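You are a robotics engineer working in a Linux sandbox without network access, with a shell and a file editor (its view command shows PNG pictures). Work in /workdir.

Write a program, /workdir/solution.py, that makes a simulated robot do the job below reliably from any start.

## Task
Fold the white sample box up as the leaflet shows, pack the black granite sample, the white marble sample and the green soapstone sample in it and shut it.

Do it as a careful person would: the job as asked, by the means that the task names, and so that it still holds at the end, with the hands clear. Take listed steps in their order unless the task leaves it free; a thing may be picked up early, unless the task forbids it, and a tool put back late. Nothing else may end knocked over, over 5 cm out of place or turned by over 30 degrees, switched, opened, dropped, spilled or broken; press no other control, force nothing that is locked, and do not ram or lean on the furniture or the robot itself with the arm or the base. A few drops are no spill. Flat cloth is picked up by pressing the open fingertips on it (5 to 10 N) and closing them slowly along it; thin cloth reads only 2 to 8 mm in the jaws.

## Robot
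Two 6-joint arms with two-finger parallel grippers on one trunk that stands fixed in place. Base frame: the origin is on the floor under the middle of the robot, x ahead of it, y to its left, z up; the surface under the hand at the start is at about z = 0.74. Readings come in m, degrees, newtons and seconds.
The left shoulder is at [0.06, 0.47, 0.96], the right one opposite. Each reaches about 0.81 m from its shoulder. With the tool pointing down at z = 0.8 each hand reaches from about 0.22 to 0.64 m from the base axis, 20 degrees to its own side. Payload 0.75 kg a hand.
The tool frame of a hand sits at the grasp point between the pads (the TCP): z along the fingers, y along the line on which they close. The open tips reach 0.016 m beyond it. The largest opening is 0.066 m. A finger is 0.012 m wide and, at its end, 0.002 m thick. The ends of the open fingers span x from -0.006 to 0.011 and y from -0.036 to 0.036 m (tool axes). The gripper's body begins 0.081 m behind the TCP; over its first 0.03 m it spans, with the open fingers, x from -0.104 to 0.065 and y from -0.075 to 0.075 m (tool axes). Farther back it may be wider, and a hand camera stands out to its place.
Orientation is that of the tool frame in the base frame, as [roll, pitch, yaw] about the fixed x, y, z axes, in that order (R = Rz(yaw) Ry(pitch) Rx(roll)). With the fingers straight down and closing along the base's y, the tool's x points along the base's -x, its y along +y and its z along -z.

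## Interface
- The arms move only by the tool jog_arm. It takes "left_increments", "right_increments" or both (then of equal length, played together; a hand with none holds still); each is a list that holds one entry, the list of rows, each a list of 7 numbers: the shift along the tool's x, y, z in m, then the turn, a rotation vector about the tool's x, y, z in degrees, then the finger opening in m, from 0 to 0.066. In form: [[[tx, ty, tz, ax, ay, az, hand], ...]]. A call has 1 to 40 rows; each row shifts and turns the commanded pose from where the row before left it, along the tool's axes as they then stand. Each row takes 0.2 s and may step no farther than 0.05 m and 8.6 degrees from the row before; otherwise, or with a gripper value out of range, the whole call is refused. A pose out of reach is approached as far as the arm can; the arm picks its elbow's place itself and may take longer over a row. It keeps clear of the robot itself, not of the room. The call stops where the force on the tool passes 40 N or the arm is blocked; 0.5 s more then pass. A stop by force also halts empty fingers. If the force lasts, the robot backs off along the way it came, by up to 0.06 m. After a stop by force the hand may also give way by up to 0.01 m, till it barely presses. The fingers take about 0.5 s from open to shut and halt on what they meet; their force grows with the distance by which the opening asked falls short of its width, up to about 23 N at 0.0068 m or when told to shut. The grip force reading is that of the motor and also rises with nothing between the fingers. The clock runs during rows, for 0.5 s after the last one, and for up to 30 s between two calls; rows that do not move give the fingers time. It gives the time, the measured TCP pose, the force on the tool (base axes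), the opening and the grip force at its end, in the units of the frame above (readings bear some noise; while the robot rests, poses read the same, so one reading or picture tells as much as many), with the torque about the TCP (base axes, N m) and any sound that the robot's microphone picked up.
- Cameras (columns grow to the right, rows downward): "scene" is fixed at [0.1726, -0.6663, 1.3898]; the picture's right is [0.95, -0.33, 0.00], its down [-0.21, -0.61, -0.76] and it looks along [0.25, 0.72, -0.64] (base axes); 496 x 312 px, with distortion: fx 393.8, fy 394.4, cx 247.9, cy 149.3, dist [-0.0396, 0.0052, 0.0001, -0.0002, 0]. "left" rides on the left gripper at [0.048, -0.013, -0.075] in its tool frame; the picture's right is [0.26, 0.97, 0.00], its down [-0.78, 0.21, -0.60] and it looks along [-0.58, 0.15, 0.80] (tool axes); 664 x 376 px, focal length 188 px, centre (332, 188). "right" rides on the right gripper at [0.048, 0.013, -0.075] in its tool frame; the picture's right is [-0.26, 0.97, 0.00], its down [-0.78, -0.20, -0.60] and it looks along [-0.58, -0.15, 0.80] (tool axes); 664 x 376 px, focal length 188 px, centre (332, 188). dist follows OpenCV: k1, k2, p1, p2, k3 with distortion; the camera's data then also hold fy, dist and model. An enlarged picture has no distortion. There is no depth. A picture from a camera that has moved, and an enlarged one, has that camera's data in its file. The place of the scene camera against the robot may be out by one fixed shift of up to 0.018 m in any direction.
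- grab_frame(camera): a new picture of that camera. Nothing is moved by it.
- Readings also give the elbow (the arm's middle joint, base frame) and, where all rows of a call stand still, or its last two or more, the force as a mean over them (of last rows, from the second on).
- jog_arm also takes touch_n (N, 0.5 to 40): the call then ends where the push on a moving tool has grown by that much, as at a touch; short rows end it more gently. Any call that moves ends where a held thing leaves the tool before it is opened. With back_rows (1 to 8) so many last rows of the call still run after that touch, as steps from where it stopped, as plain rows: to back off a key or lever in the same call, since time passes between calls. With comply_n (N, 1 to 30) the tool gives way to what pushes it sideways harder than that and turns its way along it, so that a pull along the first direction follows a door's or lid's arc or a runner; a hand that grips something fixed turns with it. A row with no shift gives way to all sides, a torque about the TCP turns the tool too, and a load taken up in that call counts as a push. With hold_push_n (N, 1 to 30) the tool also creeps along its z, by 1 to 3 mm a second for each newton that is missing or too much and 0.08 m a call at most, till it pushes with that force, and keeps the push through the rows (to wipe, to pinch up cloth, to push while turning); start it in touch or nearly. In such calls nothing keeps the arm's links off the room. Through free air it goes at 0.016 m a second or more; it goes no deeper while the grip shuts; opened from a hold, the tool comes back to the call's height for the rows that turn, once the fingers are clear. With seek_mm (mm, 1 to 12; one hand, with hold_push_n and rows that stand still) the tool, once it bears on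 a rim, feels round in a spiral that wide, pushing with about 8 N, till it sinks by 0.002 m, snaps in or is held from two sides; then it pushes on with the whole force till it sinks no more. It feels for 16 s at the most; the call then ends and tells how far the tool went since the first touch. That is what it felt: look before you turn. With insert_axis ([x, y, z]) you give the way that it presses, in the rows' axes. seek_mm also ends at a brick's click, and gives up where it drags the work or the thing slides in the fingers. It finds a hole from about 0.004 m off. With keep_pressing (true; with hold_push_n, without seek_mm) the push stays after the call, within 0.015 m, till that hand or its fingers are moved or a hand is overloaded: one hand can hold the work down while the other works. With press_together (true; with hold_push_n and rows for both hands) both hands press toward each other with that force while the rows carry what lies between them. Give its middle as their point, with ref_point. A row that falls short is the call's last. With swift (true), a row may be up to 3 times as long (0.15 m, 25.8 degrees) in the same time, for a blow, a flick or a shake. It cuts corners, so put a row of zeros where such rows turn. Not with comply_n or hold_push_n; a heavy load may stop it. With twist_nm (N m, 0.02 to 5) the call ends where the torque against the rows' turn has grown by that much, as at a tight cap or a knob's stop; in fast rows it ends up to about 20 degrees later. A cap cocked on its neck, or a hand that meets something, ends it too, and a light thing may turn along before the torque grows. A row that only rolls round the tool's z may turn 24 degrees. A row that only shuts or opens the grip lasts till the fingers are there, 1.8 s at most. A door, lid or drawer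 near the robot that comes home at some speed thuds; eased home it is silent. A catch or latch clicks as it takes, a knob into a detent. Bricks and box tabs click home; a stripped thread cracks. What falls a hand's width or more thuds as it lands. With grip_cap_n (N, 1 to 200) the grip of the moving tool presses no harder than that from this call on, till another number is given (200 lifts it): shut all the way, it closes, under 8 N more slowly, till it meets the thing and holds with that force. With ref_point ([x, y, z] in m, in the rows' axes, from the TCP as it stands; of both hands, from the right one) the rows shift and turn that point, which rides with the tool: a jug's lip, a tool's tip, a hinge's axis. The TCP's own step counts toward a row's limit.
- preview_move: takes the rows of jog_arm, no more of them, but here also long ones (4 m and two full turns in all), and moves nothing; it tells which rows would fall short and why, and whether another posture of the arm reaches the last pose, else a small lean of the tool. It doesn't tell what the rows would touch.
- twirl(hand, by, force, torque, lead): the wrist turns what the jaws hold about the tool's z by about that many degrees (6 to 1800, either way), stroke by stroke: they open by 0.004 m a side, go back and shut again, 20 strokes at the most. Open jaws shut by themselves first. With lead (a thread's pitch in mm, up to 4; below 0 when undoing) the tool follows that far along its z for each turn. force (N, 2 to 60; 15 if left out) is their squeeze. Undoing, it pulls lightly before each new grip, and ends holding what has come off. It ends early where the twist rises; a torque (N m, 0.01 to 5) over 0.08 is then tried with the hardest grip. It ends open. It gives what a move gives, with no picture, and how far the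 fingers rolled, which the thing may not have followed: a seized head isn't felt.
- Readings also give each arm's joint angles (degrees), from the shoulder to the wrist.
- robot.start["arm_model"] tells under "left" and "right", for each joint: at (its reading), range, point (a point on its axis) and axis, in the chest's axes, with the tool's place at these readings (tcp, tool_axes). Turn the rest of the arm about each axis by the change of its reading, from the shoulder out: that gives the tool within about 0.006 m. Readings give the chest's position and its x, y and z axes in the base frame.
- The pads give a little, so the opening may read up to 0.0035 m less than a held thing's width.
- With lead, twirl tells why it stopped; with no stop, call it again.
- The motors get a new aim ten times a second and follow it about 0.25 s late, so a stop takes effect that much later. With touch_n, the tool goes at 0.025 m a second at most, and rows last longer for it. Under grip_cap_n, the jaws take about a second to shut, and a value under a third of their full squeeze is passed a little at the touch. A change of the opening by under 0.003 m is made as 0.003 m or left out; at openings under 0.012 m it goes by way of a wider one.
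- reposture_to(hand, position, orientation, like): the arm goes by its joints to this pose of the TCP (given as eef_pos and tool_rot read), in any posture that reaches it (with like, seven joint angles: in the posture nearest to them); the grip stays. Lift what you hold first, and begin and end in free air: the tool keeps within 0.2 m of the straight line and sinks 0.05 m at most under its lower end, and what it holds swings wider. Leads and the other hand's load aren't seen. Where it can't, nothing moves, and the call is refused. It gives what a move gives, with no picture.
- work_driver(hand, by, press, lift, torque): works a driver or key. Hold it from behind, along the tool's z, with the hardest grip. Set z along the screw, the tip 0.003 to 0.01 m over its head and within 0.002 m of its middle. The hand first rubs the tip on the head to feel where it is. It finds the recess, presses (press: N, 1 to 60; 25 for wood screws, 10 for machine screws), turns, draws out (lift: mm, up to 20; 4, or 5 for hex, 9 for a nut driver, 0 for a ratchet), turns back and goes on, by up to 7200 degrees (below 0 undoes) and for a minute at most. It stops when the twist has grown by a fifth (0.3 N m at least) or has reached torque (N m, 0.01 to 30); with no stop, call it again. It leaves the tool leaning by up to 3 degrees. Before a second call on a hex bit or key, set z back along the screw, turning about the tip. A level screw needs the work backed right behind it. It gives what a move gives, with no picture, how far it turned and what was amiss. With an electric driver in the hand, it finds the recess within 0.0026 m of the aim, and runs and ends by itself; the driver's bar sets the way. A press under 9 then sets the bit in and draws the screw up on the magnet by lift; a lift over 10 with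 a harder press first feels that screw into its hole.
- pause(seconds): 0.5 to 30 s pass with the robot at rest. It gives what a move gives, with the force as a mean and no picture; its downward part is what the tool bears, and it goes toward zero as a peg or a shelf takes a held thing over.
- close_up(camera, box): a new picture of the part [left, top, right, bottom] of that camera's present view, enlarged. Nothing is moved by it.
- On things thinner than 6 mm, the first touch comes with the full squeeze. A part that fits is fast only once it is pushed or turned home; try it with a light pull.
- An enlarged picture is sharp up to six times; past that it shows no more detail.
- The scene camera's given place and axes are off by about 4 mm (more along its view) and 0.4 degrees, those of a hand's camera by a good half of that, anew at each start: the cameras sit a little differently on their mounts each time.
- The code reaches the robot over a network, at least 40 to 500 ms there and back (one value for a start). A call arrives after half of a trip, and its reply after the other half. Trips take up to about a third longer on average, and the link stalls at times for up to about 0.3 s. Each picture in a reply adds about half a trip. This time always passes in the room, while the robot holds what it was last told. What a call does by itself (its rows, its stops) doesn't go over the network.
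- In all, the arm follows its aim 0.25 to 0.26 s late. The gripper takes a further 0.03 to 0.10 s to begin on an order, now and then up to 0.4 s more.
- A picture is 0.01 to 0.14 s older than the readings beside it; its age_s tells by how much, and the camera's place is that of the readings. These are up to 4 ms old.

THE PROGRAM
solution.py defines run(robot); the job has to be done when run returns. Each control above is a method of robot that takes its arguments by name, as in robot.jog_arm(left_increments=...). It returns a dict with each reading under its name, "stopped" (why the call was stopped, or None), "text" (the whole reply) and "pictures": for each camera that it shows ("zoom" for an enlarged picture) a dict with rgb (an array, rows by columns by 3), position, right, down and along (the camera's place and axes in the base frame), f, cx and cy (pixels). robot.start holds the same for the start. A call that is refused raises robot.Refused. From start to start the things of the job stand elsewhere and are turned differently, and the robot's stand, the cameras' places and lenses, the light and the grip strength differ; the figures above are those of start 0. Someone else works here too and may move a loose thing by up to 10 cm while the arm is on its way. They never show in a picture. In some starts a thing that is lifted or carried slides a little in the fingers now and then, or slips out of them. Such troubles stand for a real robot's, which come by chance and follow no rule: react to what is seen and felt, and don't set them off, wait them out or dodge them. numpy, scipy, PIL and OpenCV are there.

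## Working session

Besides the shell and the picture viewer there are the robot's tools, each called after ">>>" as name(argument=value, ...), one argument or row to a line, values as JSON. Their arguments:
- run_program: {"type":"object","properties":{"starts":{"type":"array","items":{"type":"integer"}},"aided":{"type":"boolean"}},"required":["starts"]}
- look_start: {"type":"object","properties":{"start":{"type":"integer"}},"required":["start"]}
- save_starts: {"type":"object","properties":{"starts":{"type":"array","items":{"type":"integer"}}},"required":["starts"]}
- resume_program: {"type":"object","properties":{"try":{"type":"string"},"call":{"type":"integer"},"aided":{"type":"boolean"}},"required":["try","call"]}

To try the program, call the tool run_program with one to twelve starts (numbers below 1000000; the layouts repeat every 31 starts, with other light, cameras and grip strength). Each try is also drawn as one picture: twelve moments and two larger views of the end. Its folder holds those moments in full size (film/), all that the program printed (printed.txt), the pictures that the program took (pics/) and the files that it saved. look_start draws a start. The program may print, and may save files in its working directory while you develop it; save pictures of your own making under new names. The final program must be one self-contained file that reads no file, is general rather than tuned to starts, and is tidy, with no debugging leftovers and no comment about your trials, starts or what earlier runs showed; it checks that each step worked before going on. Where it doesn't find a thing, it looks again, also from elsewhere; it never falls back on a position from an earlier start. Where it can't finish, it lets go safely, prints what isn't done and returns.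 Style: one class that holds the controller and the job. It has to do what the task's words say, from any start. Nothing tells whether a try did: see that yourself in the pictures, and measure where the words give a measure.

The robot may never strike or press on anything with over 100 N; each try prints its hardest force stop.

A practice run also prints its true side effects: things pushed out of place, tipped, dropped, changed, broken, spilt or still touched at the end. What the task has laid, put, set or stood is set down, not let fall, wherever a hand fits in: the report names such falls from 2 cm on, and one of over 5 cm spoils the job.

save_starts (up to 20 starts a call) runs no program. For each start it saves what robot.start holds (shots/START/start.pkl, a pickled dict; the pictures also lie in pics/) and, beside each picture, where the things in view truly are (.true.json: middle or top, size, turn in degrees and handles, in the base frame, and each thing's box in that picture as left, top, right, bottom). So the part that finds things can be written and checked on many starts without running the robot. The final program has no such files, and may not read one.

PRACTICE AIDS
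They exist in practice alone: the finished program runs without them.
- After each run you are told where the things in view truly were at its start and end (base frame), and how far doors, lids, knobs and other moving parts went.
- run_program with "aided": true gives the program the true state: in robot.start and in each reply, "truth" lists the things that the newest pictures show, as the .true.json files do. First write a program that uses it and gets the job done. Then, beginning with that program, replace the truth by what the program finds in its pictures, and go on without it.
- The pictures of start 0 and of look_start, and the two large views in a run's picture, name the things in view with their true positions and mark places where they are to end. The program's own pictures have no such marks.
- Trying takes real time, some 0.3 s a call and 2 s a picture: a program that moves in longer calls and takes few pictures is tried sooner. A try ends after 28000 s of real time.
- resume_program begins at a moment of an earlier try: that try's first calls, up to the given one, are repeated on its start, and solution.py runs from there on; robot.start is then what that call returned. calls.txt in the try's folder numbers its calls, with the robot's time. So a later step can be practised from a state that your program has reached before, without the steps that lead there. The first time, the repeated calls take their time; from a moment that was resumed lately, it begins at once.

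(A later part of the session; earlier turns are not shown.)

```bash
cd /workdir && cat src/50_pack.py tools/dev.py tools/x8.py tools/b.py tools/fake.py
```

```text
    # ---------------------------------------------------------------- packing

    def grip_stroke(self, name, berths):
        """The ways to take a stone by its long faces and to set it down in one of these berths."""
        stone, ways, cost, tags = self.stones[name], [], [], []
        for lean, flip, end, berth, y in itertools.product(range(-40, 41, 8), (1, -1), (1, -1), berths, (0, 8, -8)):
            axes = turn(EY * lean * DEG) @ np.c_[-flip * EX, flip * EY, -EZ]
            grip = self.poses_at(np.array([0, 0, -2 * MM]), axes)
            taken = stone @ grip
            placed = self.box() @ frame(turn(EZ * end * np.pi / 2), (berth * MM, y * MM, CARD + STONE[2] / 2)) @ grip
            ways.append([raised(taken, 0.06), taken, raised(taken, CARRY), raised(placed, CARRY), placed, raised(placed, 0.06)])
            cost.append((0.1 * abs(lean) + 0.2 * abs(y) + 0.02 * (62 - abs(berth))) * MM)
            tags.append((lean, flip, end, berth, y))
        return dict(ways=np.array(ways), cost=np.array(cost), gaps=[OPEN, OPEN, 0.05, 0.05, 0.054, 0.054], folds=[{}] * 6,
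                    touched=(name, *filter(self.packed_in, self.stones)), tags=tags)

    def packed_in(self, name):
        x, y, _ = carry(np.linalg.inv(self.box()), self.stones[name][:3, 3]) / MM
        return abs(x) < 95 and abs(y) < 55

    def pack(self, name, berths):
        hand, poses, stroke = self.set_up(lambda: self.grip_stroke(name, berths))
        self.move(hand, poses[1], 0.012, free=True)
        self.settle(hand, poses[1], 2 * MM)
        self.move(hand, [poses[1]] * 3, gap=[0.058, 0.05, 0.03])
        self.set_gap(hand, 0.03)
        weight = 1.8 * EZ
        if not self.move(hand, poses[2], 0.012, push=weight) or self.opening(hand) < 0.04:
            self.set_gap(hand, OPEN)
            return hand, None
        q = self.readings_for(hand, poses[2:4])[0]
        way = [self.true_chain(hand, q[0] + share * (q[1] - q[0]))[0] for share in np.linspace(0, 1, 7)[1:]]
        way = [frame(turn(EZ * np.arctan2(*(pose[:3, :3] @ poses[2, :3, :3].T)[[1, 0], 0])) @ poses[2, :3, :3], (*pose[:2, 3], poses[3, 2, 3])) for pose in way]
        self.move(hand, way, 0.025, push=weight)
        self.move(hand, raised(poses[4], 12 * MM), 0.01, push=weight)
        self.move(hand, [poses[4], raised(poses[4], -1 * MM)], 0.003, push=[weight, -4 * EZ])
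        self.set_gap(hand, 0.054)
        self.move(hand, poses[5], 0.012)
        return hand, carry(np.linalg.inv(self.box()) @ poses[4], TIP)[0] / MM

    # ---------------------------------------------------------------- the lid

    def press_stroke(self, points, hands=HANDS, folds=({}, {})):
        """The shut fingers come down on one of some points of the box (mm)."""
        axes = self.attitudes(36, 12)
        low = np.concatenate([self.poses_at(self.spot(*point), axes) for point in points])
        cost = 8 * MM * (1 + low[:, 2, 2]) + 3 * MM * np.abs(low[:, :3, 1] @ self.box()[:3, 1])
        return dict(ways=np.stack([raised(low, 0.03), low], 1), cost=cost, gaps=[0.0] * 2, folds=folds, hands=hands,
                    touched=("front", "top", "inner", "lid", "flap"), tags=low[:, :3, 2] @ self.box()[:3, :3] * 10)

    def flap_stroke(self):
        """The fingers take the standing flap and lift the lid by it."""
        first, flap = self.fold("back"), self.fold("flap")
        schedule = [dict(back=angle, flap=flap - 0.15 * (angle - first)) for angle in np.linspace(first, 72, 7)]
        panels = np.array([self.crease("flap", folds) for folds in schedule])
        ways, cost, tags = [], [], []
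        for along, lean, flip in itertools.product((0, 25, -25, 50, -50), range(-45, 46, 9), (1, -1)):
            grip = self.poses_at(np.array([15, along, 0]) * MM, turn(EZ * lean * DEG) @ np.c_[flip * EY, -flip * EZ, -EX])
            back = frame(origin=-0.045 * turn(EZ * lean * DEG) @ -EX)
            ways.append([panels[0] @ back @ grip, *(panels @ grip), panels[-1] @ back @ grip])
            cost.append((0.05 * abs(lean) + 0.04 * abs(along)) * MM)
            tags.append((along, lean, flip))
        return dict(ways=np.array(ways), cost=np.array(cost), gaps=[0.04, 0.04] + [0.003] * 6 + [0.04], tags=tags,
                    folds=schedule[:1] + schedule + schedule[-1:], touched=("flap",), holds=[(x, -68, 48) for x in (0, 40, -40)])

    def lift_lid(self):
        hand, poses, stroke = self.set_up(self.flap_stroke)
        self.move(hand, poses[1], 0.01, free=True)
        self.move(hand, [poses[1]] * 3, gap=[0.025, 0.01, 0.0])
        for k in range(2, len(poses) - 1, self.STEP):
            self.drive(hand, poses[k:min(k + self.STEP, len(poses) - 1)], 2 * EZ, 0.012)
        self.set_gap(hand, 0.04)
        self.move(hand, poses[-1], 0.015)
        return hand

    def lid_stroke(self):
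        """The shut fingers push the lid up from behind and over, until the flap hangs just above the front wall."""
        back, lid = self.fold("back"), self.fold("lid")
        schedule = [dict(back=angle, lid=lid) for angle in self.sweep(back, 90)]
        schedule += [dict(back=90, lid=angle) for angle in np.linspace(max(lid, 20), 42, 3)]
        axes = self.attitudes(72, 12)
        axes = axes[axes[:, :, 2] @ self.box()[:3, 1] < -0.3]
        points = np.array([(np.interp(folds["back"] + folds["lid"], (30, 70, 130), (0.122, 0.108, LID_LEVER)), 0)
                           for folds in schedule])
        stroke = self.poke_stroke("lid", schedule + [dict(back=90, lid=70), dict(back=90, lid=90)], np.r_[points, points[[-1, -1]]], axes)
        ways = stroke["ways"][:, :-2]
        ways[:, 0] = ways[:, 1]
        ways[:, 0, :3, 3] += 0.035 * self.box()[:3, 1]
        count = len(schedule) + 2
        return dict(stroke, ways=ways, gaps=stroke["gaps"][:count], folds=stroke["folds"][:count], touched=("lid", "flap"),
                    cost=10 * MM * np.abs(axes[:, :, 2] @ self.box()[:3, 1] + 0.75) + 5 * MM * np.abs(axes[:, :, 2] @ self.box()[:3, 0]),
                    holds=[(x, -68, 48) for x in (0, 40, -40)])

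    def cap_stroke(self, hand):
        """One open finger rides on the lid while the other swings the flap in and lets it go behind the front wall.

        Each key: the lid's slope and the flap's fold, where the riding finger is along and above the lid, the roll of
        the hand against the lid, and its opening.
        """
        flap = self.fold("flap")
        first = np.interp(flap, (20, 57), (123, 115))
        keys = np.array([(23, flap, first, 35, 32, 46), (23, flap, first, 5, 32, 46), (22, flap, first, 0, 32, 46),
                         (22, 70, 105, 0, 32, 46), (22, 90, 96, 0, 32, 46), (21, 108, 88, 0, 32, 46),
                         (17, 108, 88, 0, 32, 46), (12, 106, 89, 0, 32, 46), (11, 88, 91, 0, 23, 57), (10, 88, 93, 0, 8, 57),
                         (5, 86, 95, 0, 0, 30), (0, 86, 95, 0, 0, 30), (0, 86, 95, 60, 0, 30)])
        folds = [dict(back=86, lid=94 - slope, flap=angle) for slope, angle in keys[:, :2]]
        lids, gaps = np.array([self.crease("lid", fold) for fold in folds]), keys[:, 5] * MM
        rolls = Rotation.from_rotvec(np.outer(-keys[:, 4] * DEG, EY)).as_matrix()
        ways, cost, tags = [], [], []
        for along, lean, flip in itertools.product((0, 25, -25), range(-40, 41, 8), (1, -1)):
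            points = np.c_[keys[:, 2], np.full(len(keys), along), -1.5 - keys[:, 3]] * MM
            axes = rolls @ turn(EX * lean * DEG) @ np.c_[-flip * EY, flip * EX, EZ]
            corner = TIP + EX * 4.5 * MM * np.clip(axes[-1, 2, 0] * 8, -1, 1) - np.outer(flip * gaps / 2, EY)
            ways.append(lids @ self.poses_at(points, axes, corner))
            cost.append((0.08 * abs(lean) + 0.05 * abs(along)) * MM)
            tags.append((along, lean, flip))
        return dict(ways=np.array(ways), cost=np.array(cost), gaps=gaps, folds=folds, touched=("lid", "flap"),
                    hands=[hand], held=3, tags=tags)

    def shifted(self, poses, x, y, z):
        """Poses moved along the axes of the box (mm)."""
        return frame(origin=self.box()[:3, :3] @ (x, y, z) * MM) @ poses

    def shut(self):
        hand, poses, stroke = self.set_up(self.lid_stroke)
        self.move(hand, poses[1], 0.012, free=True)
        self.drive(hand, poses[2:-2], 2 * np.array(stroke["pushes"][:-2]), 0.012)
        guide, axes, inward = OTHER[hand], poses[:1, :3, :3], self.box()[:3, 1]
        trim = {h: np.zeros(3) for h in HANDS}

        def on_lid(angle, radius=LID_LEVER):
            return self.touch("lid", dict(back=89, lid=angle), np.array([radius, 0]), axes)[0][0]

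        def go(goals, pushes=None, step=0.005, gap=None):
            """Moves the hands, and trims their next moves by how far they ended above or below their goals."""
            self.move_both({h: frame(origin=trim[h]) @ pose for h, pose in goals.items()}, step, {guide: gap}, pushes)
            high = {h: self.miss(h, np.reshape(pose, (-1, 4, 4))[-1])[2] for h, pose in goals.items()}
            for h in goals:
                trim[h][2] = np.clip(trim[h][2] - 0.8 * high[h], -10 * MM, 12 * MM)
            return high

        self.expect("back", 90, 1)
        self.expect("lid", 42, 3)
        (_, hold), self.holding = self.holding, None
        self.move(guide, [hold, raised(hold, 0.01), self.shifted(hold, 0, -50, 20)], 0.012)
        for angle in (52, 61, LID_AJAR + 2):
            go({hand: on_lid(angle)})
        self.expect("lid", LID_AJAR, 2)
        _, way, stroke = self.set_up(lambda: self.cap_stroke(guide))
        go({guide: way[1]})
        go({guide: way[2]})
        along = carry(np.linalg.inv(self.box()) @ way[2], TIP)[0] / MM
        stop = self.poses_at(self.spot(along, 75, 25), axes[0])
        self.move(hand, [raised(on_lid(LID_AJAR), 0.015), self.shifted(stop, 0, 12, 60), self.shifted(stop, 0, 12, 0), stop], 0.015)
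        force = 0
        for k, more in zip(range(3, 8), (2, 1.5, 1, 0, 0)):
            force += more
            go({guide: way[k]}, {guide: force * inward - 2 * EZ}, 0.003)
            force = np.clip(force - 0.3 * self.miss(guide, way[k]) @ inward / MM, 0, 12)
        for k in (8, 9):
            go({guide: way[k]}, {guide: -4 * EZ}, 0.003, stroke["gaps"][k])
        self.drive(guide, way[10], -6 * EZ, 0.004, gap=stroke["gaps"][10])
        self.drive(guide, way[11], -10 * EZ, 0.004)
        self.drive(guide, [way[11]] * 2, -18 * EZ, 0.004)
        self.move(hand, [self.shifted(stop, 0, 20, 0), self.shifted(stop, 0, 40, 60)], 0.012)
        self.drive(guide, [way[11], raised(way[11], 0.02)], None, 0.004)
        self.drive(guide, raised(way[11], 0.09), None, 0.012)
        return guide


import pickle
np.set_printoptions(precision=1, suppress=True, linewidth=200)
SHORT = {"front": "front wall", "top": "wall top", "inner": "inner wall", "back": "back wall", "lid": "lid", "flap": "lid flap"}
for _e, _w in (("R", "right"), ("L", "left")):
    SHORT.update({"side" + _e: _w + " side", "front ear" + _e: _w + " front ear", "back ear" + _e: _w + " back ear", "wing" + _e: _w + " lid wing"})


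LOG = open("log.txt", "w")
def log(*a): print(*a, file=LOG, flush=True)


class Spy:
    def __init__(s, robot):
        s.r, s.start, s.Refused, s.n, s.truth, s.job, s.last = robot, robot.start, robot.Refused, 0, {}, None, {}
        s.rec = []; s.keep(robot.start)
    def keep(s, r):
        s.fresh = set()
        for t in r.get("truth") or []:
            s.truth[t["name"]] = t; s.fresh.add(t["name"])
        if "t" in r: s.t = r["t"]
    def __getattr__(s, name):
        def call(**k):
            r = getattr(s.r, name)(**k); s.n += 1; s.keep(r)
            import sys
            f, who = sys._getframe(1), []
            while f and len(who) < 2:
                if f.f_code.co_name not in ("play", "move_both", "take", "run", "<module>", "<dictcomp>", "<listcomp>"): who.append((f.f_code.co_name, f.f_lineno))
                f = f.f_back
            o = f"{s.n} t{s.t:.0f} " + (f"{who[1][0]}:{who[1][1]} {who[0][0]}" if len(who) > 1 else "")
            j = s.job
            for h in HANDS:
                if h + "_increments" in k and j is not None:
                    back = np.linalg.inv(j.box()); q = j.solve(h, j.read_pose(r, h))[0]
                    tip = carry(back @ j.true_chain(h, q)[0], TIP); want = carry(back @ j.true_chain(h, j.goal[h])[0], TIP)
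                    s.rec.append(dict(n=s.n, h=h, q=q, cmd=j.solve(h, j.command[h])[0], goal=j.goal[h].copy(), load=j.load[h].copy(), head=j.heading[h].copy(), band=j.band[h].copy(), F=r[h + "_wrist_force"], M=r[h + "_moment"], stopped=r["stopped"], gap=r[h + "_finger_gap"], grip=r[h + "_grip_force"]))
                    fm = lambda v: ",".join("%.0f" % x for x in v)
                    o += f" {h[0].upper()} tip {fm(tip / MM)} miss {fm((tip - want) / MM)} F {fm(back[:3, :3] @ r[h + '_wrist_force'])} g{r[h + '_finger_gap'] / MM:.1f}"
            if "camera" in k: o += " " + k["camera"]
            now = {n: s.truth["white sample box " + w]["now"] for n, w in SHORT.items() if "white sample box " + w in s.fresh}
            o += "".join(f" {n}={v:.1f}" for n, v in now.items() if abs(v - s.last.get(n, 0)) > .8)
            s.last.update({n: v for n, v in now.items() if abs(v - s.last.get(n, 0)) > .8})
            b = s.truth.get("white sample box")
            if b and (b["centre"][:2], b["yaw"], b["tilt"]) != s.last.get("box"):
                s.last["box"] = (b["centre"][:2], b["yaw"], b["tilt"]); o += f" box {b['centre'][0] * 1e3:.0f},{b['centre'][1] * 1e3:.0f},{b['yaw'] % 360:.0f}" + (f" tilt{b['tilt']}" if b["tilt"] else "")
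            extra = [l for l in r["text"].split("\n") if l and l != "taken" and not l.startswith(("left_", "right_", "chest", "t:", "stops so far", "left joints", "right joints"))]
            log(o, ("!! " + " | ".join(extra)[:200]) if extra else "")
            return r
        return call


class Dev(Job):
    def __init__(s, robot):
        s.views, s.marks = [], {}
        super().__init__(Spy(robot)); s.robot.job = s
    def true_folds(s):
        return {n: s.robot.truth["white sample box " + w]["now"] for n, w in SHORT.items() if "white sample box " + w in s.robot.fresh}
    def true_box(s):
        b = s.robot.truth.get("white sample box")
        return b and (b["centre"], b["yaw"], b["tilt"])
    def box_from_truth(s):
        c, yaw, _ = s.true_box()
        s.doubt(BOX_AT, .002, c[0]); s.doubt(BOX_AT + 1, .002, c[1]); s.doubt(BOX_AT + 2, .6 * DEG, yaw * DEG)
    def sync(s, h):
        """folds from truth"""
        s.doubt_box(.004, 1.2 * DEG)
        v = s.take(h)
        for n, a in s.true_folds().items(): s.expect(n, a, 1.)
        s.observe(v)
        c, yaw, _ = s.true_box()
        if np.hypot(*(s.state[BOX_AT:BOX_AT + 2] - c[:2])) > .008: log("  LOST BOX"); s.box_from_truth()
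    def find_again(s, h):
        s.fake(); s.sync(h); s.things()
    def things(s):
        for n, t in s.robot.truth.items():
            if n.endswith(" sample") and "goal" not in n: s.stones[n] = frame(turn(EZ * (t["yaw"] + 90) * DEG), t["centre"])
        t = s.robot.truth.get("leaflet")
        if t:
            R = turn(EZ * t["yaw"] * DEG)
            s.leaflet = frame(R @ turn(EX * 63 * DEG), np.array(t["centre"]) + R @ (0, -.0965, -.133))
    def take(s, camera):
        v = super().take(camera)
        s.views.append(dict(n=s.robot.n, view={k: v[k] for k in v if k not in ("smooth", "blue", "grey", "warmth", "masked")}, state=s.state.copy(), cov=s.cov.copy(), truth=s.true_folds(), box=s.true_box(), joints=dict(s.joints), gaps={h: s.opening(h) for h in HANDS}))
        return v
    def say(s, tag, h=None):
        o = f"{s.robot.n} t{s.robot.t:.0f} {tag}"
        if h:
            back = np.linalg.inv(s.box()); want = s.true_chain(h, s.goal[h])[0]
            o += f" tip {carry(back @ s.tool(h), TIP) / MM} miss {back[:3, :3] @ s.miss(h, want) / MM} F {(back[:3, :3] @ s.force(h)).round()} g {s.opening(h) / MM:.1f}"
        print(o, {k: v for k, v in s.true_folds().items() if abs(v) > .5}, s.true_box() if s.true_box() != getattr(s, "lastbox", 0) else "")
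        s.lastbox = s.true_box()
    def mark(s, name):
        keep = {k: v for k, v in s.__dict__.items() if k not in ("robot", "views", "reply", "marks", "edges", "skin")}
        s.marks[name] = (s.robot.n, pickle.dumps(keep)); print("MARK", name, s.robot.n)
    def dump(s):
        keep = {k: v for k, v in s.__dict__.items() if k not in ("robot", "views", "reply", "marks")}
        pickle.dump(dict(start={k: v for k, v in s.robot.start.items()}, views=s.views, rec=s.robot.rec, keep=keep, marks=s.marks), open("log.pkl", "wb"))
    def look(s, h, pose=None):
        if pose is not None: s.travel(h, pose)
        v = s.take(h)
        if s.opening(h) > .06:
            a, b = s.adjust(v, s.finger_points, s.measure_fingers, (14, 8, 4, 3))
        a, b = s.observe(v)
    def cal(s):
        s.box_from_truth(); s.first_x = s.state[BOX_AT]; s.things()
        for h in ("right", "left"):
            s.park(OTHER[h]); m = -MIRROR[h]
            for p, c in (((-.03, -.10 * m, .13), EX), ((-.06, -.04 * m, .07), EY)):
                p = carry(np.linalg.inv(s.box()), s.box()[:3, 3] + p) / MM
                s.look(h, s.auto(h, [p], OPEN, closing=c)(*p))
    def fake(s, **folds):
        if type(s.robot.r).__name__ == "Fake":
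            for name, a in folds.items():
                s.robot.truth["white sample box " + SHORT[name]] = dict(now=a); s.expect(name, a, 1)
                s.robot.start["truth"][:] = [t for t in s.robot.start["truth"] if t["name"] != "white sample box " + SHORT[name]]
            for t in s.robot.start["truth"]:
                if t["name"] == "white sample box": t["centre"][:2] = s.state[BOX_AT:BOX_AT + 2]; t["yaw"] = s.state[BOX_AT + 2] / DEG
    def observe(s, v):
        a, b = super().observe(v)
        log("   seen", a.sum(), b.sum(), s.state[BOX_AT:BOX_AT + 3] / (MM, MM, DEG), {n: round(s.fold(n)) for n in NAMES if abs(s.fold(n)) > 2})
        return a, b
    def auto(s, h, tips, gap=0, want=(0, 0, -1), closing=None, weight=.02, local=TIP, near=(), far=(), spare=0.):
        """best constant attitude for tips (box mm)"""
        axes = s.attitudes(70, 10, 12); R = s.box()[:3, :3]
        if closing is not None:
            z = axes[::12, :, 2]; c = R @ np.array(closing, float); y = unit(c - z * (z @ c)[:, None])
            axes = np.concatenate([np.stack([np.cross(k * y, z), k * y, z], -1) for k in (1, -1)])
        room = np.min([s.room(h, s.poses_at(s.spot(*p), axes, local), gap, near, far, spare) for p in tips], 0)
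        q = s.readings_for(h, s.poses_at(s.spot(*tips[0]), axes, local))[0]
        score = np.minimum(room, .012) - weight * np.arccos(np.clip(axes[:, :, 2] @ R @ unit(want), -1, 1)) - .001 * np.abs(q[:, 5] - s.goal[h][5]) - (room < 0)
        k = score.argmax(); log("  auto", h, "room %.0f" % (room[k] / MM), "z", (R.T @ axes[k][:, 2]) * 10, "y", (R.T @ axes[k][:, 1]) * 10)
        return lambda *p: s.poses_at(s.spot(*p), axes[k], local)


def run(robot):
    import base64, zlib
    if RESUME:
        job = Exp.__new__(Exp)
        job.__dict__.update(pickle.loads(zlib.decompress(base64.b64decode(RESUME[2]))))
        job.robot, job.views, job.marks, job.edges = Spy(robot), [], {}, job.model_edges()
        job.skin = job.model_skin()
        c = job.hand_corners(OPEN); c = c[c[:, 2] < -.02]; job.hull = c[ConvexHull(c).vertices]
        for k, v in dict(stones={}, holding=None, first_x=.4).items(): job.__dict__.setdefault(k, v)
        job.robot.n, job.reply, job.robot.job = RESUME[1], robot.start, job
        job.fake(**{n: job.fold(n) for n in NAMES[1:]})
        if type(robot).__name__ == "Fake":
            for h in HANDS:
                robot.r[h + "_eef_pos"] = list(job.command[h][:3, 3]); robot.r[h + "_tool_rot"] = list(Rotation.from_matrix(job.command[h][:3, :3]).as_euler("xyz", degrees=True))
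    else:
        job = Exp(robot)
    try:
        stages = job.STAGES[job.STAGES.index(RESUME[0]) + 1:] if RESUME else job.STAGES
        for name in stages:
            getattr(job, name)()
            job.note(job.robot.pause(seconds=.5)); job.mark(name)
    except Trouble as e:
        print("TROUBLE", e); log("TROUBLE", e)
    finally:
        job.dump()


class Exp(Dev):
    STAGES = ["cal", "sides", "ears", "wall", "clamped", "tucked", "wiggled", "pressed", "wings", "reeared", "rewinged", "packed", "lifted", "closed"]
    STEP = 2
    def stand(s, name, least):
        for attempt in range(4):
            log("==", name, s.edge_height(name) / MM)
            if s.fold("front" if name == "inner" else name) > least: break
            if s.edge_height(name) < .0065:
                h = s.pinch(name); s.fake(**{name: 13})
            else:
                h = s.hook(name); s.fake(**(dict(front=47, top=25, inner=25) if name == "inner" else {name: least + 10}))
                if "side" in name: s.fake(**{"front ear" + name[-1]: -40, "back ear" + name[-1]: -40})
            s.sync(h)
    def sides(s):
        order = sorted(("sideL", "sideR"), key=lambda n: -s.crease(n)[0, 3])
        for k, n in enumerate(order):
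            s.station([s.lift_stroke(m, {m: 12}) for m in order[k:]] + [s.pinch_stroke(n)])
            s.stand(n, 78)
    def ears(s):
        order = ["front earR", "front earL", "back earL", "back earR"]
        s.station([s.ear_stroke(n) for n in order])
        for n in order:
            h = s.poke(lambda: s.ear_stroke(n)); s.fake(**{n: 78}); s.sync(h)
    def wall(s):
        s.stand("inner", 40)
    def clamped(s):
        s.STEP = 1
        lid = "left" if s.box()[1, 1] > 0 else "right"
        near, far = sorted(("sideL", "sideR"), key=lambda n: s.crease(n)[0, 3])
        s.clamp(far); s.let_go(); s.sync(lid)
        s.clamp(near, [lid]); s.expect(near, 90, 2)
    def tucked(s):
        s.STEP = 3
        h = s.tuck(); s.fake(front=90, top=90, inner=90); s.sync(h)
    def wiggled(s): pass
    def pressed(s):
        s.let_go()
        h, p, _ = s.set_up(lambda: s.press_stroke([(0, -67, 48)]))
        for f in (8, 16, 26): s.move(h, [p[1]] * 2, .005, push=-f * EZ)
        s.move(h, [p[1], p[0]], .01); s.sync(h); s.things()
    def packed(s):
        berths = list(BERTHS)
        for n in sorted(s.stones, key=lambda n: s.stones[n][1, 3]):
            for attempt in range(3):
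                h, x = s.pack(n, berths)
                if x is not None or type(s.robot.r).__name__ == "Fake": break
                s.take(h); s.things()
            x = x or 0
            b = min(berths, key=lambda b: abs(b - x)); berths.remove(b)
            if type(s.robot.r).__name__ == "Fake":
                for t in s.robot.start["truth"]:
                    if t["name"] == n: t["centre"] = list(s.spot(b, 0, 12)); t["yaw"] = s.state[BOX_AT + 2] / DEG
            s.sync(h); s.things(); log(n, carry(np.linalg.inv(s.box()), s.stones[n][:3, 3]) / MM)
    def wings(s):
        s.STEP = 4
        order = ["wingL", "wingR", "flap"]
        s.station([s.lift_stroke(m, {m: 12}) for m in order] + [s.pinch_stroke(m) for m in order[:2]])
        for n in order: s.stand(n, 55)
    def reeared(s):
        s.STEP = 2
        for n in ("back earL", "back earR"):
            h = s.poke(lambda: s.ear_stroke(n)); s.fake(**{n: 90}); s.sync(h)
    def rewinged(s):
        s.STEP = 3
        for n in ("wingR", "wingL"):
            h = s.hook(n); s.fake(**{n: 90}); s.sync(h)
    def lifted(s):
        s.STEP = 1
        s.take("scene")
        h = s.lift_lid(); s.fake(back=24); s.sync(h); s.sync("scene")
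    def closed(s):
        s.STEP = 1
        h = s.shut(); s.sync(h); s.park("left"); s.park("right"); s.sync("scene"); s.robot.pause(seconds=10)
"""b.py x2 [run mark]: builds solution.py for an experiment, optionally resuming after a marked stage."""
import sys,glob,pickle,zlib,base64,py_compile
src="".join(open(f).read() for f in sorted(glob.glob('/workdir/src/*.py')))
res=None
if len(sys.argv)>2:
    r,_,st=sys.argv[2].partition('_'); d=glob.glob(f'/workdir/runs/{int(r):03d}_start{st or "*"}')[0]
    n,b=pickle.load(open(d+'/log.pkl','rb'))['marks'][sys.argv[3]]
    res=(sys.argv[3],n,base64.b64encode(zlib.compress(b)).decode()); print('resume',d,'call',n)
open('/workdir/solution.py','w').write(src+open('/workdir/tools/dev.py').read()+open(f'/workdir/tools/{sys.argv[1]}.py').read()+f"\nRESUME = {res!r}\n")
py_compile.compile('/workdir/solution.py',doraise=True)
"""A kinematic stand-in for dry runs: finds crashes and reach errors without the simulator."""
import sys,pickle,json,runpy,numpy as np
from scipy.spatial.transform import Rotation as R
class Fake:
    Refused=RuntimeError
    def __init__(s,n):
        s.start=pickle.load(open(f'/workdir/shots/{n}/start.pkl','rb'));T={}
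        for c in ['scene','left','right']:
            for t in json.load(open(f'/workdir/shots/{n}/pics/000_{c}.true.json'))['things']: T[t['name']]=t
        s.start['truth']=list(T.values());s.r=dict(s.start);s.r['text']=''
    def jog_arm(s,**k):
        s.r=dict(s.r)
        for h in ('left','right'):
            if h+'_increments' in k:
                p=np.array(s.r[h+'_eef_pos']);q=R.from_euler('xyz',s.r[h+'_tool_rot'],degrees=True)
                for w in k[h+'_increments'][0]:
                    p=p+q.apply(w[:3]);q=q*R.from_rotvec(w[3:6],degrees=True);s.r[h+'_finger_gap']=.0497 if w[6]==.03 else w[6]
                s.r[h+'_eef_pos']=list(p);s.r[h+'_tool_rot']=list(q.as_euler('xyz',degrees=True));n=len(k[h+'_increments'][0])
        s.r['t']+=.7+.2*n
        return s.r
    def pause(s,**k): return s.r
    def grab_frame(s,camera):
        p=dict(s.start['pictures'][camera]);p['rgb']=p['rgb']*0+128
        return dict(text='',pictures={camera:p},stopped=None)
    def close_up(s,camera,box): return dict(text='',pictures={'zoom':s.grab_frame(camera)['pictures'][camera]},stopped=None)
if __name__=='__main__':
    import os;os.chdir('/tmp');runpy.run_path('/workdir/solution.py')['run'](Fake(int(sys.argv[1])))
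```

```bash
cd /workdir && sed -n 243,272p src/40_fold.py; ls runs | tail -20; ls shots/0 shots/0/pics; cat tools/vis.py tools/mont.py
```

```text
        """Poses of a hand that closes across a crease, with the lowest corner of one fingertip at these points.

        The hand rolls over the parent panel and leans along the crease (degrees); offsets lead outward from the
        middle of the hand to that fingertip.
        """
        rolls, leans = np.broadcast_arrays(rolls, leans)
        axes = Rotation.from_euler("xy", np.c_[leans, -rolls], degrees=True).as_matrix() @ np.c_[flip * EY, flip * EX, -EZ]
        corner = TIP + np.outer(4.5 * MM * np.clip(-axes[:, 2, 0] * 8, -1, 1), EX) + np.outer(flip * offsets, EY)
        return flat @ Job.poses_at(np.array(points), axes, corner)

    def pinch_stroke(self, name):
        """One fingertip stands on the parent panel, the other presses on the free edge, and the hand rolls over."""
        flat, width = self.crease(name, {name: 0.0}), WIDTH[name]
        inside = OPEN - 4.5 * MM - width
        rolls = np.r_[-4.2, -4.2, -2.8, 1, 5, 10, 15, 21, 27, [33] * (name == "inner")]
        lever = inside * np.sin(rolls * DEG)
        gaps = inside * np.cos(rolls * DEG) + np.sqrt(width ** 2 - lever ** 2)
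        angles = np.maximum(rolls + np.arcsin(lever / width) / DEG, 0)
        gaps[:3] = OPEN
        ways, cost, tags = [], [], []
        for along, lean, flip, upright in itertools.product(ALONG[name], range(-40, 41, 8), (1, -1), (0, 0.5)):
            points = np.tile([-inside, along * MM, CARD / 2], (len(rolls), 1))
            points[0, 2] += 0.025
            way = self.straddle(flat, points, rolls, lean * (1 - upright * rolls.clip(0) / rolls[-1]), flip, -gaps / 2)
            ways.append(np.r_[way, [raised(way[-1], 0.03)]])
            cost.append((0.08 * abs(lean) + 0.02 * abs(along - ALONG[name][0]) + 3 * upright) * MM)
            tags.append((along, lean, flip, upright))
        return dict(ways=np.array(ways), cost=np.array(cost), gaps=np.r_[gaps, OPEN], touched=(name,), tags=tags,
                    folds=[{name: angle} for angle in np.r_[angles, angles[-1] / 2]], out=flat[:3, 0], holds=self.holds_for(name))

031_start26
032_start26
033_start26
034_start26
035_start26
036_start0
036_start15
036_start26
036_start3
037_start0
038_start0
039_start0
040_start0
041_start0
042_start0
043_start0
044_start0
045_start0
046_start0
047_start0
shots/0:
pics
start.pkl

shots/0/pics:
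000_left.json
000_left.png
000_left.true.json
000_right.json
000_right.png
000_right.true.json
000_scene.json
000_scene.png
000_scene.true.json
import numpy as np, cv2
from kin import *
TH=0.003
def _panels():
    def mir(p): return [(-x,y) for x,y in p]
    P={}
    def add(n,par,piv,ax,poly,hinged):
        P[n]=dict(par=par,piv=np.r_[np.array(piv)/1000,TH/2],ax=np.r_[ax,0.],poly=np.array(poly)/1000,hinged=hinged)
    add('base',None,(0,0),(1,0),[(-111.5,-71.5),(111.5,-71.5),(111.5,71.5),(-111.5,71.5)],(0,1,2,3))
    add('front','base',(0,-71.5),(-1,0),[(-111.5,-71.5),(111.5,-71.5),(113,-76),(113,-116.5),(-113,-116.5),(-113,-76)],(0,3))
    add('top','front',(0,-116.5),(-1,0),[(-108.6,-116.5),(108.6,-116.5),(108.6,-123.4),(-108.6,-123.4)],(0,2))
    h=[(108.6,-123.4),(106,-166.5),(79,-166.5),(77,-169.5),(46,-169.5),(44,-166.5)]
    add('inner','top',(0,-123.4),(-1,0),[(-108.6,-123.4)]+h+mir(h)[:0:-1],(0,))
    add('back','base',(0,71.5),(1,0),[(-111.5,71.5),(111.5,71.5),(111.5,116.6),(-111.5,116.6)],(0,2))
    add('lid','back',(0,116.6),(1,0),[(-107.3,116.6),(107.3,116.6),(107.3,249.8),(-107.3,249.8)],(0,1,2,3))
    add('flap','lid',(0,249.8),(1,0),[(-102.3,249.8),(102.3,249.8),(90.8,286.3),(-90.8,286.3)],(0,))
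    for n,s in (('R',1),('L',-1)):
        f=(lambda p:p) if s>0 else mir
        add('side'+n,'base',(111.5*s,0),(0,-s),f([(111.5,68.2),(111.5,-68.2),(156.6,-68.2),(156.6,68.2)]),(0,1,3))
        add('fear'+n,'side'+n,(0,-68.2),(-1,0),f([(114.9,-68.2),(154.8,-68.2),(154.8,-105.5),(144.8,-126),(114.9,-126)]),(0,))
        add('bear'+n,'side'+n,(0,68.2),(1,0),f([(114.9,68.2),(154.8,68.2),(154.8,100.5),(145,119.5),(114.9,119.5)]),(0,))
        add('wing'+n,'lid',(107.3*s,0),(0,-s),f([(107.3,242.7),(107.3,122.5),(114.5,124),(120.3,128),(127,135),(135,147),(143.7,163),(143.7,228)]),(0,))
    return P
PAN=_panels()
def samples(step=0.004):
    out=[]
    def edge(n,a,b,nrm,eid):
        L=np.linalg.norm(b-a);k=max(1,int(L/step))
        for t in (np.arange(k)+.5)/k: out.append((n,a+(b-a)*t,nrm,eid))
    for n,p in PAN.items():
        v=p['poly'];area=np.sum(v[:,0]*np.roll(v[:,1],-1)-v[:,1]*np.roll(v[:,0],-1))
        for i in range(len(v)):
            if i in p['hinged']: continue
            a,b=v[i],v[(i+1)%len(v)];d=(b-a)/np.linalg.norm(b-a)
            edge(n,a,b,np.sign(area)*np.array([d[1],-d[0]]),f'{n}{i}')
    for s in (1,-1):
        for y,ny in ((-.0627,-1),(-.0677,1)): edge('base',np.array([s*.0445,y]),np.array([s*.079,y]),np.array([0,ny]),f'slot{s}{ny}')
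        for x,nx in ((.0435,1),(.080,-1)): edge('base',np.array([s*x,-.064]),np.array([s*x,-.0664]),np.array([s*nx,0]),f'slotx{s}{nx}')
    return out
SM=samples()
SP=np.array([np.r_[s[1],TH] for s in SM]);SN=np.array([np.r_[s[2],0] for s in SM]);SID=np.array([s[3] for s in SM])
def camT(p): return T(Rot.from_matrix(np.array([p['right'],p['down'],p['along']]).T).as_matrix(),p['position'])
def proj(C,K,X):
    Y=(X-C[:3,3])@C[:3,:3];z=np.maximum(Y[:,2],1e-3)
    return np.c_[Y[:,0]/z*K[0]+K[1],Y[:,1]/z*K[0]+K[2]],Y[:,2]
def prep(rgb):
    f=rgb.astype('f4');g=cv2.GaussianBlur(f,(0,0),0.7)
    dark=(g.max(2)<0.3*np.percentile(g.max(2),90)).astype('u1')
    m=cv2.dilate(cv2.morphologyEx(dark,cv2.MORPH_OPEN,np.ones((7,7),'u1')),np.ones((7,7),'u1'))
    sat=(g[...,0]-g[...,2])/(g[...,0]+g[...,2]+10)
    return g[...,2],sat,m
def look(img,uv): return cv2.remap(img,uv[...,0].astype('f4'),uv[...,1].astype('f4'),cv2.INTER_LINEAR,borderMode=cv2.BORDER_REPLICATE)
def fit_flat(pic,C,half=-0.5):
    blue,sat,m=prep(pic['rgb']);K=(pic['f'],pic['cx']+half,pic['cy']+half);H,W=blue.shape;C=C.copy()
    outer=np.array([not(i.startswith('slot') or i[:-1] in('front','back') or i in('fearR4','fearL4','bearR4','bearL4')) for i in SID])
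    for rad in (40,30,20,14,10,6,4,3,3):
        uv,z=proj(C,K,SP);n=proj(C,K,SP+SN*1e-3)[0]-uv;t=proj(C,K,SP+np.cross(SN,[0,0,1])*1e-3)[0]-uv
        nn=np.c_[t[:,1],-t[:,0]];nn*=np.sign((nn*n).sum(1))[:,None]/(np.linalg.norm(nn,axis=1)[:,None]+1e-9)
        ok=(z>0.03)&(uv>3).all(1)&(uv[:,0]<W-4)&(uv[:,1]<H-4)
        if rad>8: ok&=outer
        i=np.flatnonzero(ok);st=1. if rad>8 else .5;s=np.arange(-rad-2,rad+2.01,st)
        G=uv[i,None]+nn[i,None]*s[None,:,None]
        if rad>8: pr=look(sat,G);d=(pr[:,4:]-pr[:,:-4])*300;s=s[2:-2];mk=look(m,G)[:,2:-2]
        else: pr=look(blue,G);d=(pr[:,:-2]-pr[:,2:]);s=s[1:-1];mk=look(m,G)[:,1:-1]
        d=d*(mk==0);k=np.clip((d*np.exp(-.5*(s/rad)**2)).argmax(1),1,len(s)-2);r=np.arange(len(i))
        a,b,c=d[r,k-1],d[r,k],d[r,k+1];good=(b>(25 if rad>8 else 8))&(a>0)&(c>0)&(b>=a)&(b>=c)
        off=s[k]+st*np.clip(.5*(a-c)/(a-2*b+c-1e-6),-1,1)
        i=i[good];tg=uv[i]+nn[i]*off[good,None];N=nn[i]
        for it in range(5):
            f=lambda x:((proj(C@T(rv(x[3:]),x[:3]),K,SP[i])[0]-tg)*N).sum(1)
            e=f(np.zeros(6));Jm=np.array([(f(d*1e-5)-e)/1e-5 for d in np.eye(6)]).T
            w=1/(1+(e/max(rad/4,.6))**2)
            Hs=Jm.T@(Jm*w[:,None]);x=-np.linalg.solve(Hs+np.diag([1e4]*3+[1e3]*3)*(rad/3)**2,Jm.T@(w*e));C=C@T(rv(x[3:]),x[:3])
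    return C,dict(i=i,e=e,tg=tg,N=N,H=Hs,nvis=ok.sum(),K=K)
def draw(pic,C,K,S=2):
    im=cv2.resize(pic['rgb'],None,fx=S,fy=S,interpolation=cv2.INTER_CUBIC)
    uv,z=proj(C,K,SP)
    for u in uv[z>0.02]:
        if abs(u).max()<2000: cv2.circle(im,tuple(((u+.5)*S-.5).round().astype(int)),1,(255,0,0),-1)
    return im
import sys
from PIL import Image, ImageDraw
def mont(files,out,cols=3,scale=1.0,labels=None):
    ims=[Image.open(f).convert('RGB') for f in files]
    w=max(i.width for i in ims);h=max(i.height for i in ims)
    w=int(w*scale);h=int(h*scale)
    rows=(len(ims)+cols-1)//cols
    M=Image.new('RGB',(w*cols,h*rows))
    for k,i in enumerate(ims):
        i=i.resize((int(i.width*scale),int(i.height*scale)),Image.LANCZOS)
        d=ImageDraw.Draw(i); t=labels[k] if labels else '/'.join(files[k].split('/')[-3:]); d.rectangle([0,0,6*len(t)+4,12],fill=(0,0,0)); d.text((2,0),t,fill=(255,255,0))
        M.paste(i,((k%cols)*w,(k//cols)*h))
    M.save(out)
if __name__=='__main__':
    mont(sys.argv[4:],sys.argv[1],int(sys.argv[2]),float(sys.argv[3]))
```

```bash
cd /workdir && python3 tools/mont.py /tmp/m.png 4 1 $(for i in 0 1 2 3 5 7 9 11 13 15 17 19 21 26 28 30; do echo shots/$i/pics/000_scene.png; done) && python3 -c "
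import json
d=json.load(open('shots/0/pics/000_scene.true.json'))
for t in d['things']: print(t)
print({k:v for k,v in d.items() if k!='things'})
"
```

```text
{'name': 'white sample box', 'centre': [0.371, 0.058, 0.741], 'size': [0.223, 0.143, 0.003], 'yaw': -141.0, 'tilt': 0, 'foot_top_z': [0.74, 0.743], 'box': [178, 122, 274, 191]}
{'name': 'black granite sample', 'centre': [0.372, 0.325, 0.749], 'size': [0.05, 0.075, 0.018], 'yaw': -87.0, 'tilt': 0, 'foot_top_z': [0.74, 0.758], 'box': [196, 88, 217, 105]}
{'name': 'white sample box inside', 'top': [0.372, 0.057, 0.743], 'size': [0.196, 0.106], 'yaw': -141.0}
{'name': 'white marble sample', 'centre': [0.488, 0.417, 0.749], 'size': [0.05, 0.075, 0.018], 'yaw': -115.0, 'tilt': 0, 'foot_top_z': [0.74, 0.758], 'box': [217, 70, 241, 83]}
{'name': 'green soapstone sample', 'centre': [0.522, -0.314, 0.749], 'size': [0.05, 0.075, 0.018], 'yaw': -177.0, 'tilt': 0, 'foot_top_z': [0.74, 0.758], 'box': [339, 231, 384, 274]}
{'name': 'white sample box right back ear', 'centre': [0.326, -0.099, 0.741], 'handles': [[0.341, -0.111, 0.741]], 'moves': 'turns', 'axis': [-0.78, -0.63, 0.0], 'pivot': [0.31, -0.08, 0.741], 'now': 0.0, 'shut_open': [90.0, 0.0], 'box': [215, 191, 245, 210]}
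{'name': 'white sample box back wall', 'centre': [0.431, -0.015, 0.741], 'moves': 'turns', 'axis': [-0.78, -0.63, 0.0], 'pivot': [0.416, 0.003, 0.741], 'now': -0.0, 'shut_open': [90.0, 0.0], 'box': [227, 139, 291, 199]}
{'name': 'white sample box right side', 'centre': [0.267, -0.026, 0.741], 'moves': 'turns', 'axis': [-0.63, 0.78, 0.0], 'pivot': [0.285, -0.012, 0.741], 'now': 0.0, 'shut_open': [90.0, 0.0], 'box': [166, 169, 227, 203]}
{'name': 'white sample box right lid wing', 'centre': [0.392, -0.164, 0.741], 'handles': [[0.389, -0.18, 0.741]], 'moves': 'turns', 'axis': [-0.63, 0.78, 0.0], 'pivot': [0.404, -0.151, 0.741], 'now': 0.0, 'shut_open': [90.0, 0.0], 'box': [247, 199, 296, 230]}
{'name': 'white sample box lid', 'centre': [0.487, -0.084, 0.741], 'moves': 'turns', 'axis': [-0.78, -0.63, 0.0], 'pivot': [0.445, -0.032, 0.741], 'now': -0.0, 'shut_open': [90.0, 0.0], 'box': [245, 146, 338, 223]}
{'name': 'white sample box right front ear', 'centre': [0.206, 0.049, 0.741], 'handles': [[0.195, 0.069, 0.741]], 'moves': 'turns', 'axis': [0.78, 0.63, 0.0], 'pivot': [0.224, 0.026, 0.741], 'now': -0.0, 'shut_open': [90.0, 0.0], 'box': [151, 161, 178, 179]}
{'name': 'white sample box front wall', 'centre': [0.312, 0.132, 0.741], 'moves': 'turns', 'axis': [0.78, 0.63, 0.0], 'pivot': [0.326, 0.114, 0.741], 'now': -0.0, 'shut_open': [90.0, 0.0], 'box': [163, 117, 229, 169]}
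{'name': 'white sample box left front ear', 'centre': [0.414, 0.218, 0.741], 'handles': [[0.393, 0.229, 0.741]], 'moves': 'turns', 'axis': [0.78, 0.63, 0.0], 'pivot': [0.433, 0.196, 0.741], 'now': -0.0, 'shut_open': [90.0, 0.0], 'box': [214, 110, 239, 122]}
{'name': 'white sample box wall top', 'centre': [0.295, 0.152, 0.741], 'moves': 'turns', 'axis': [0.78, 0.63, 0.0], 'pivot': [0.298, 0.149, 0.741], 'now': -0.0, 'shut_open': [90.0, 0.0], 'box': [162, 117, 215, 161]}
{'name': 'white sample box left back ear', 'centre': [0.534, 0.07, 0.741], 'handles': [[0.539, 0.049, 0.741]], 'moves': 'turns', 'axis': [-0.78, -0.63, 0.0], 'pivot': [0.519, 0.09, 0.741], 'now': 0.0, 'shut_open': [90.0, 0.0], 'box': [274, 130, 297, 145]}
{'name': 'white sample box left side', 'centre': [0.475, 0.143, 0.741], 'moves': 'turns', 'axis': [0.63, -0.78, 0.0], 'pivot': [0.458, 0.129, 0.741], 'now': 0.0, 'shut_open': [90.0, 0.0], 'box': [231, 114, 281, 138]}
{'time_s': 0.0}
```

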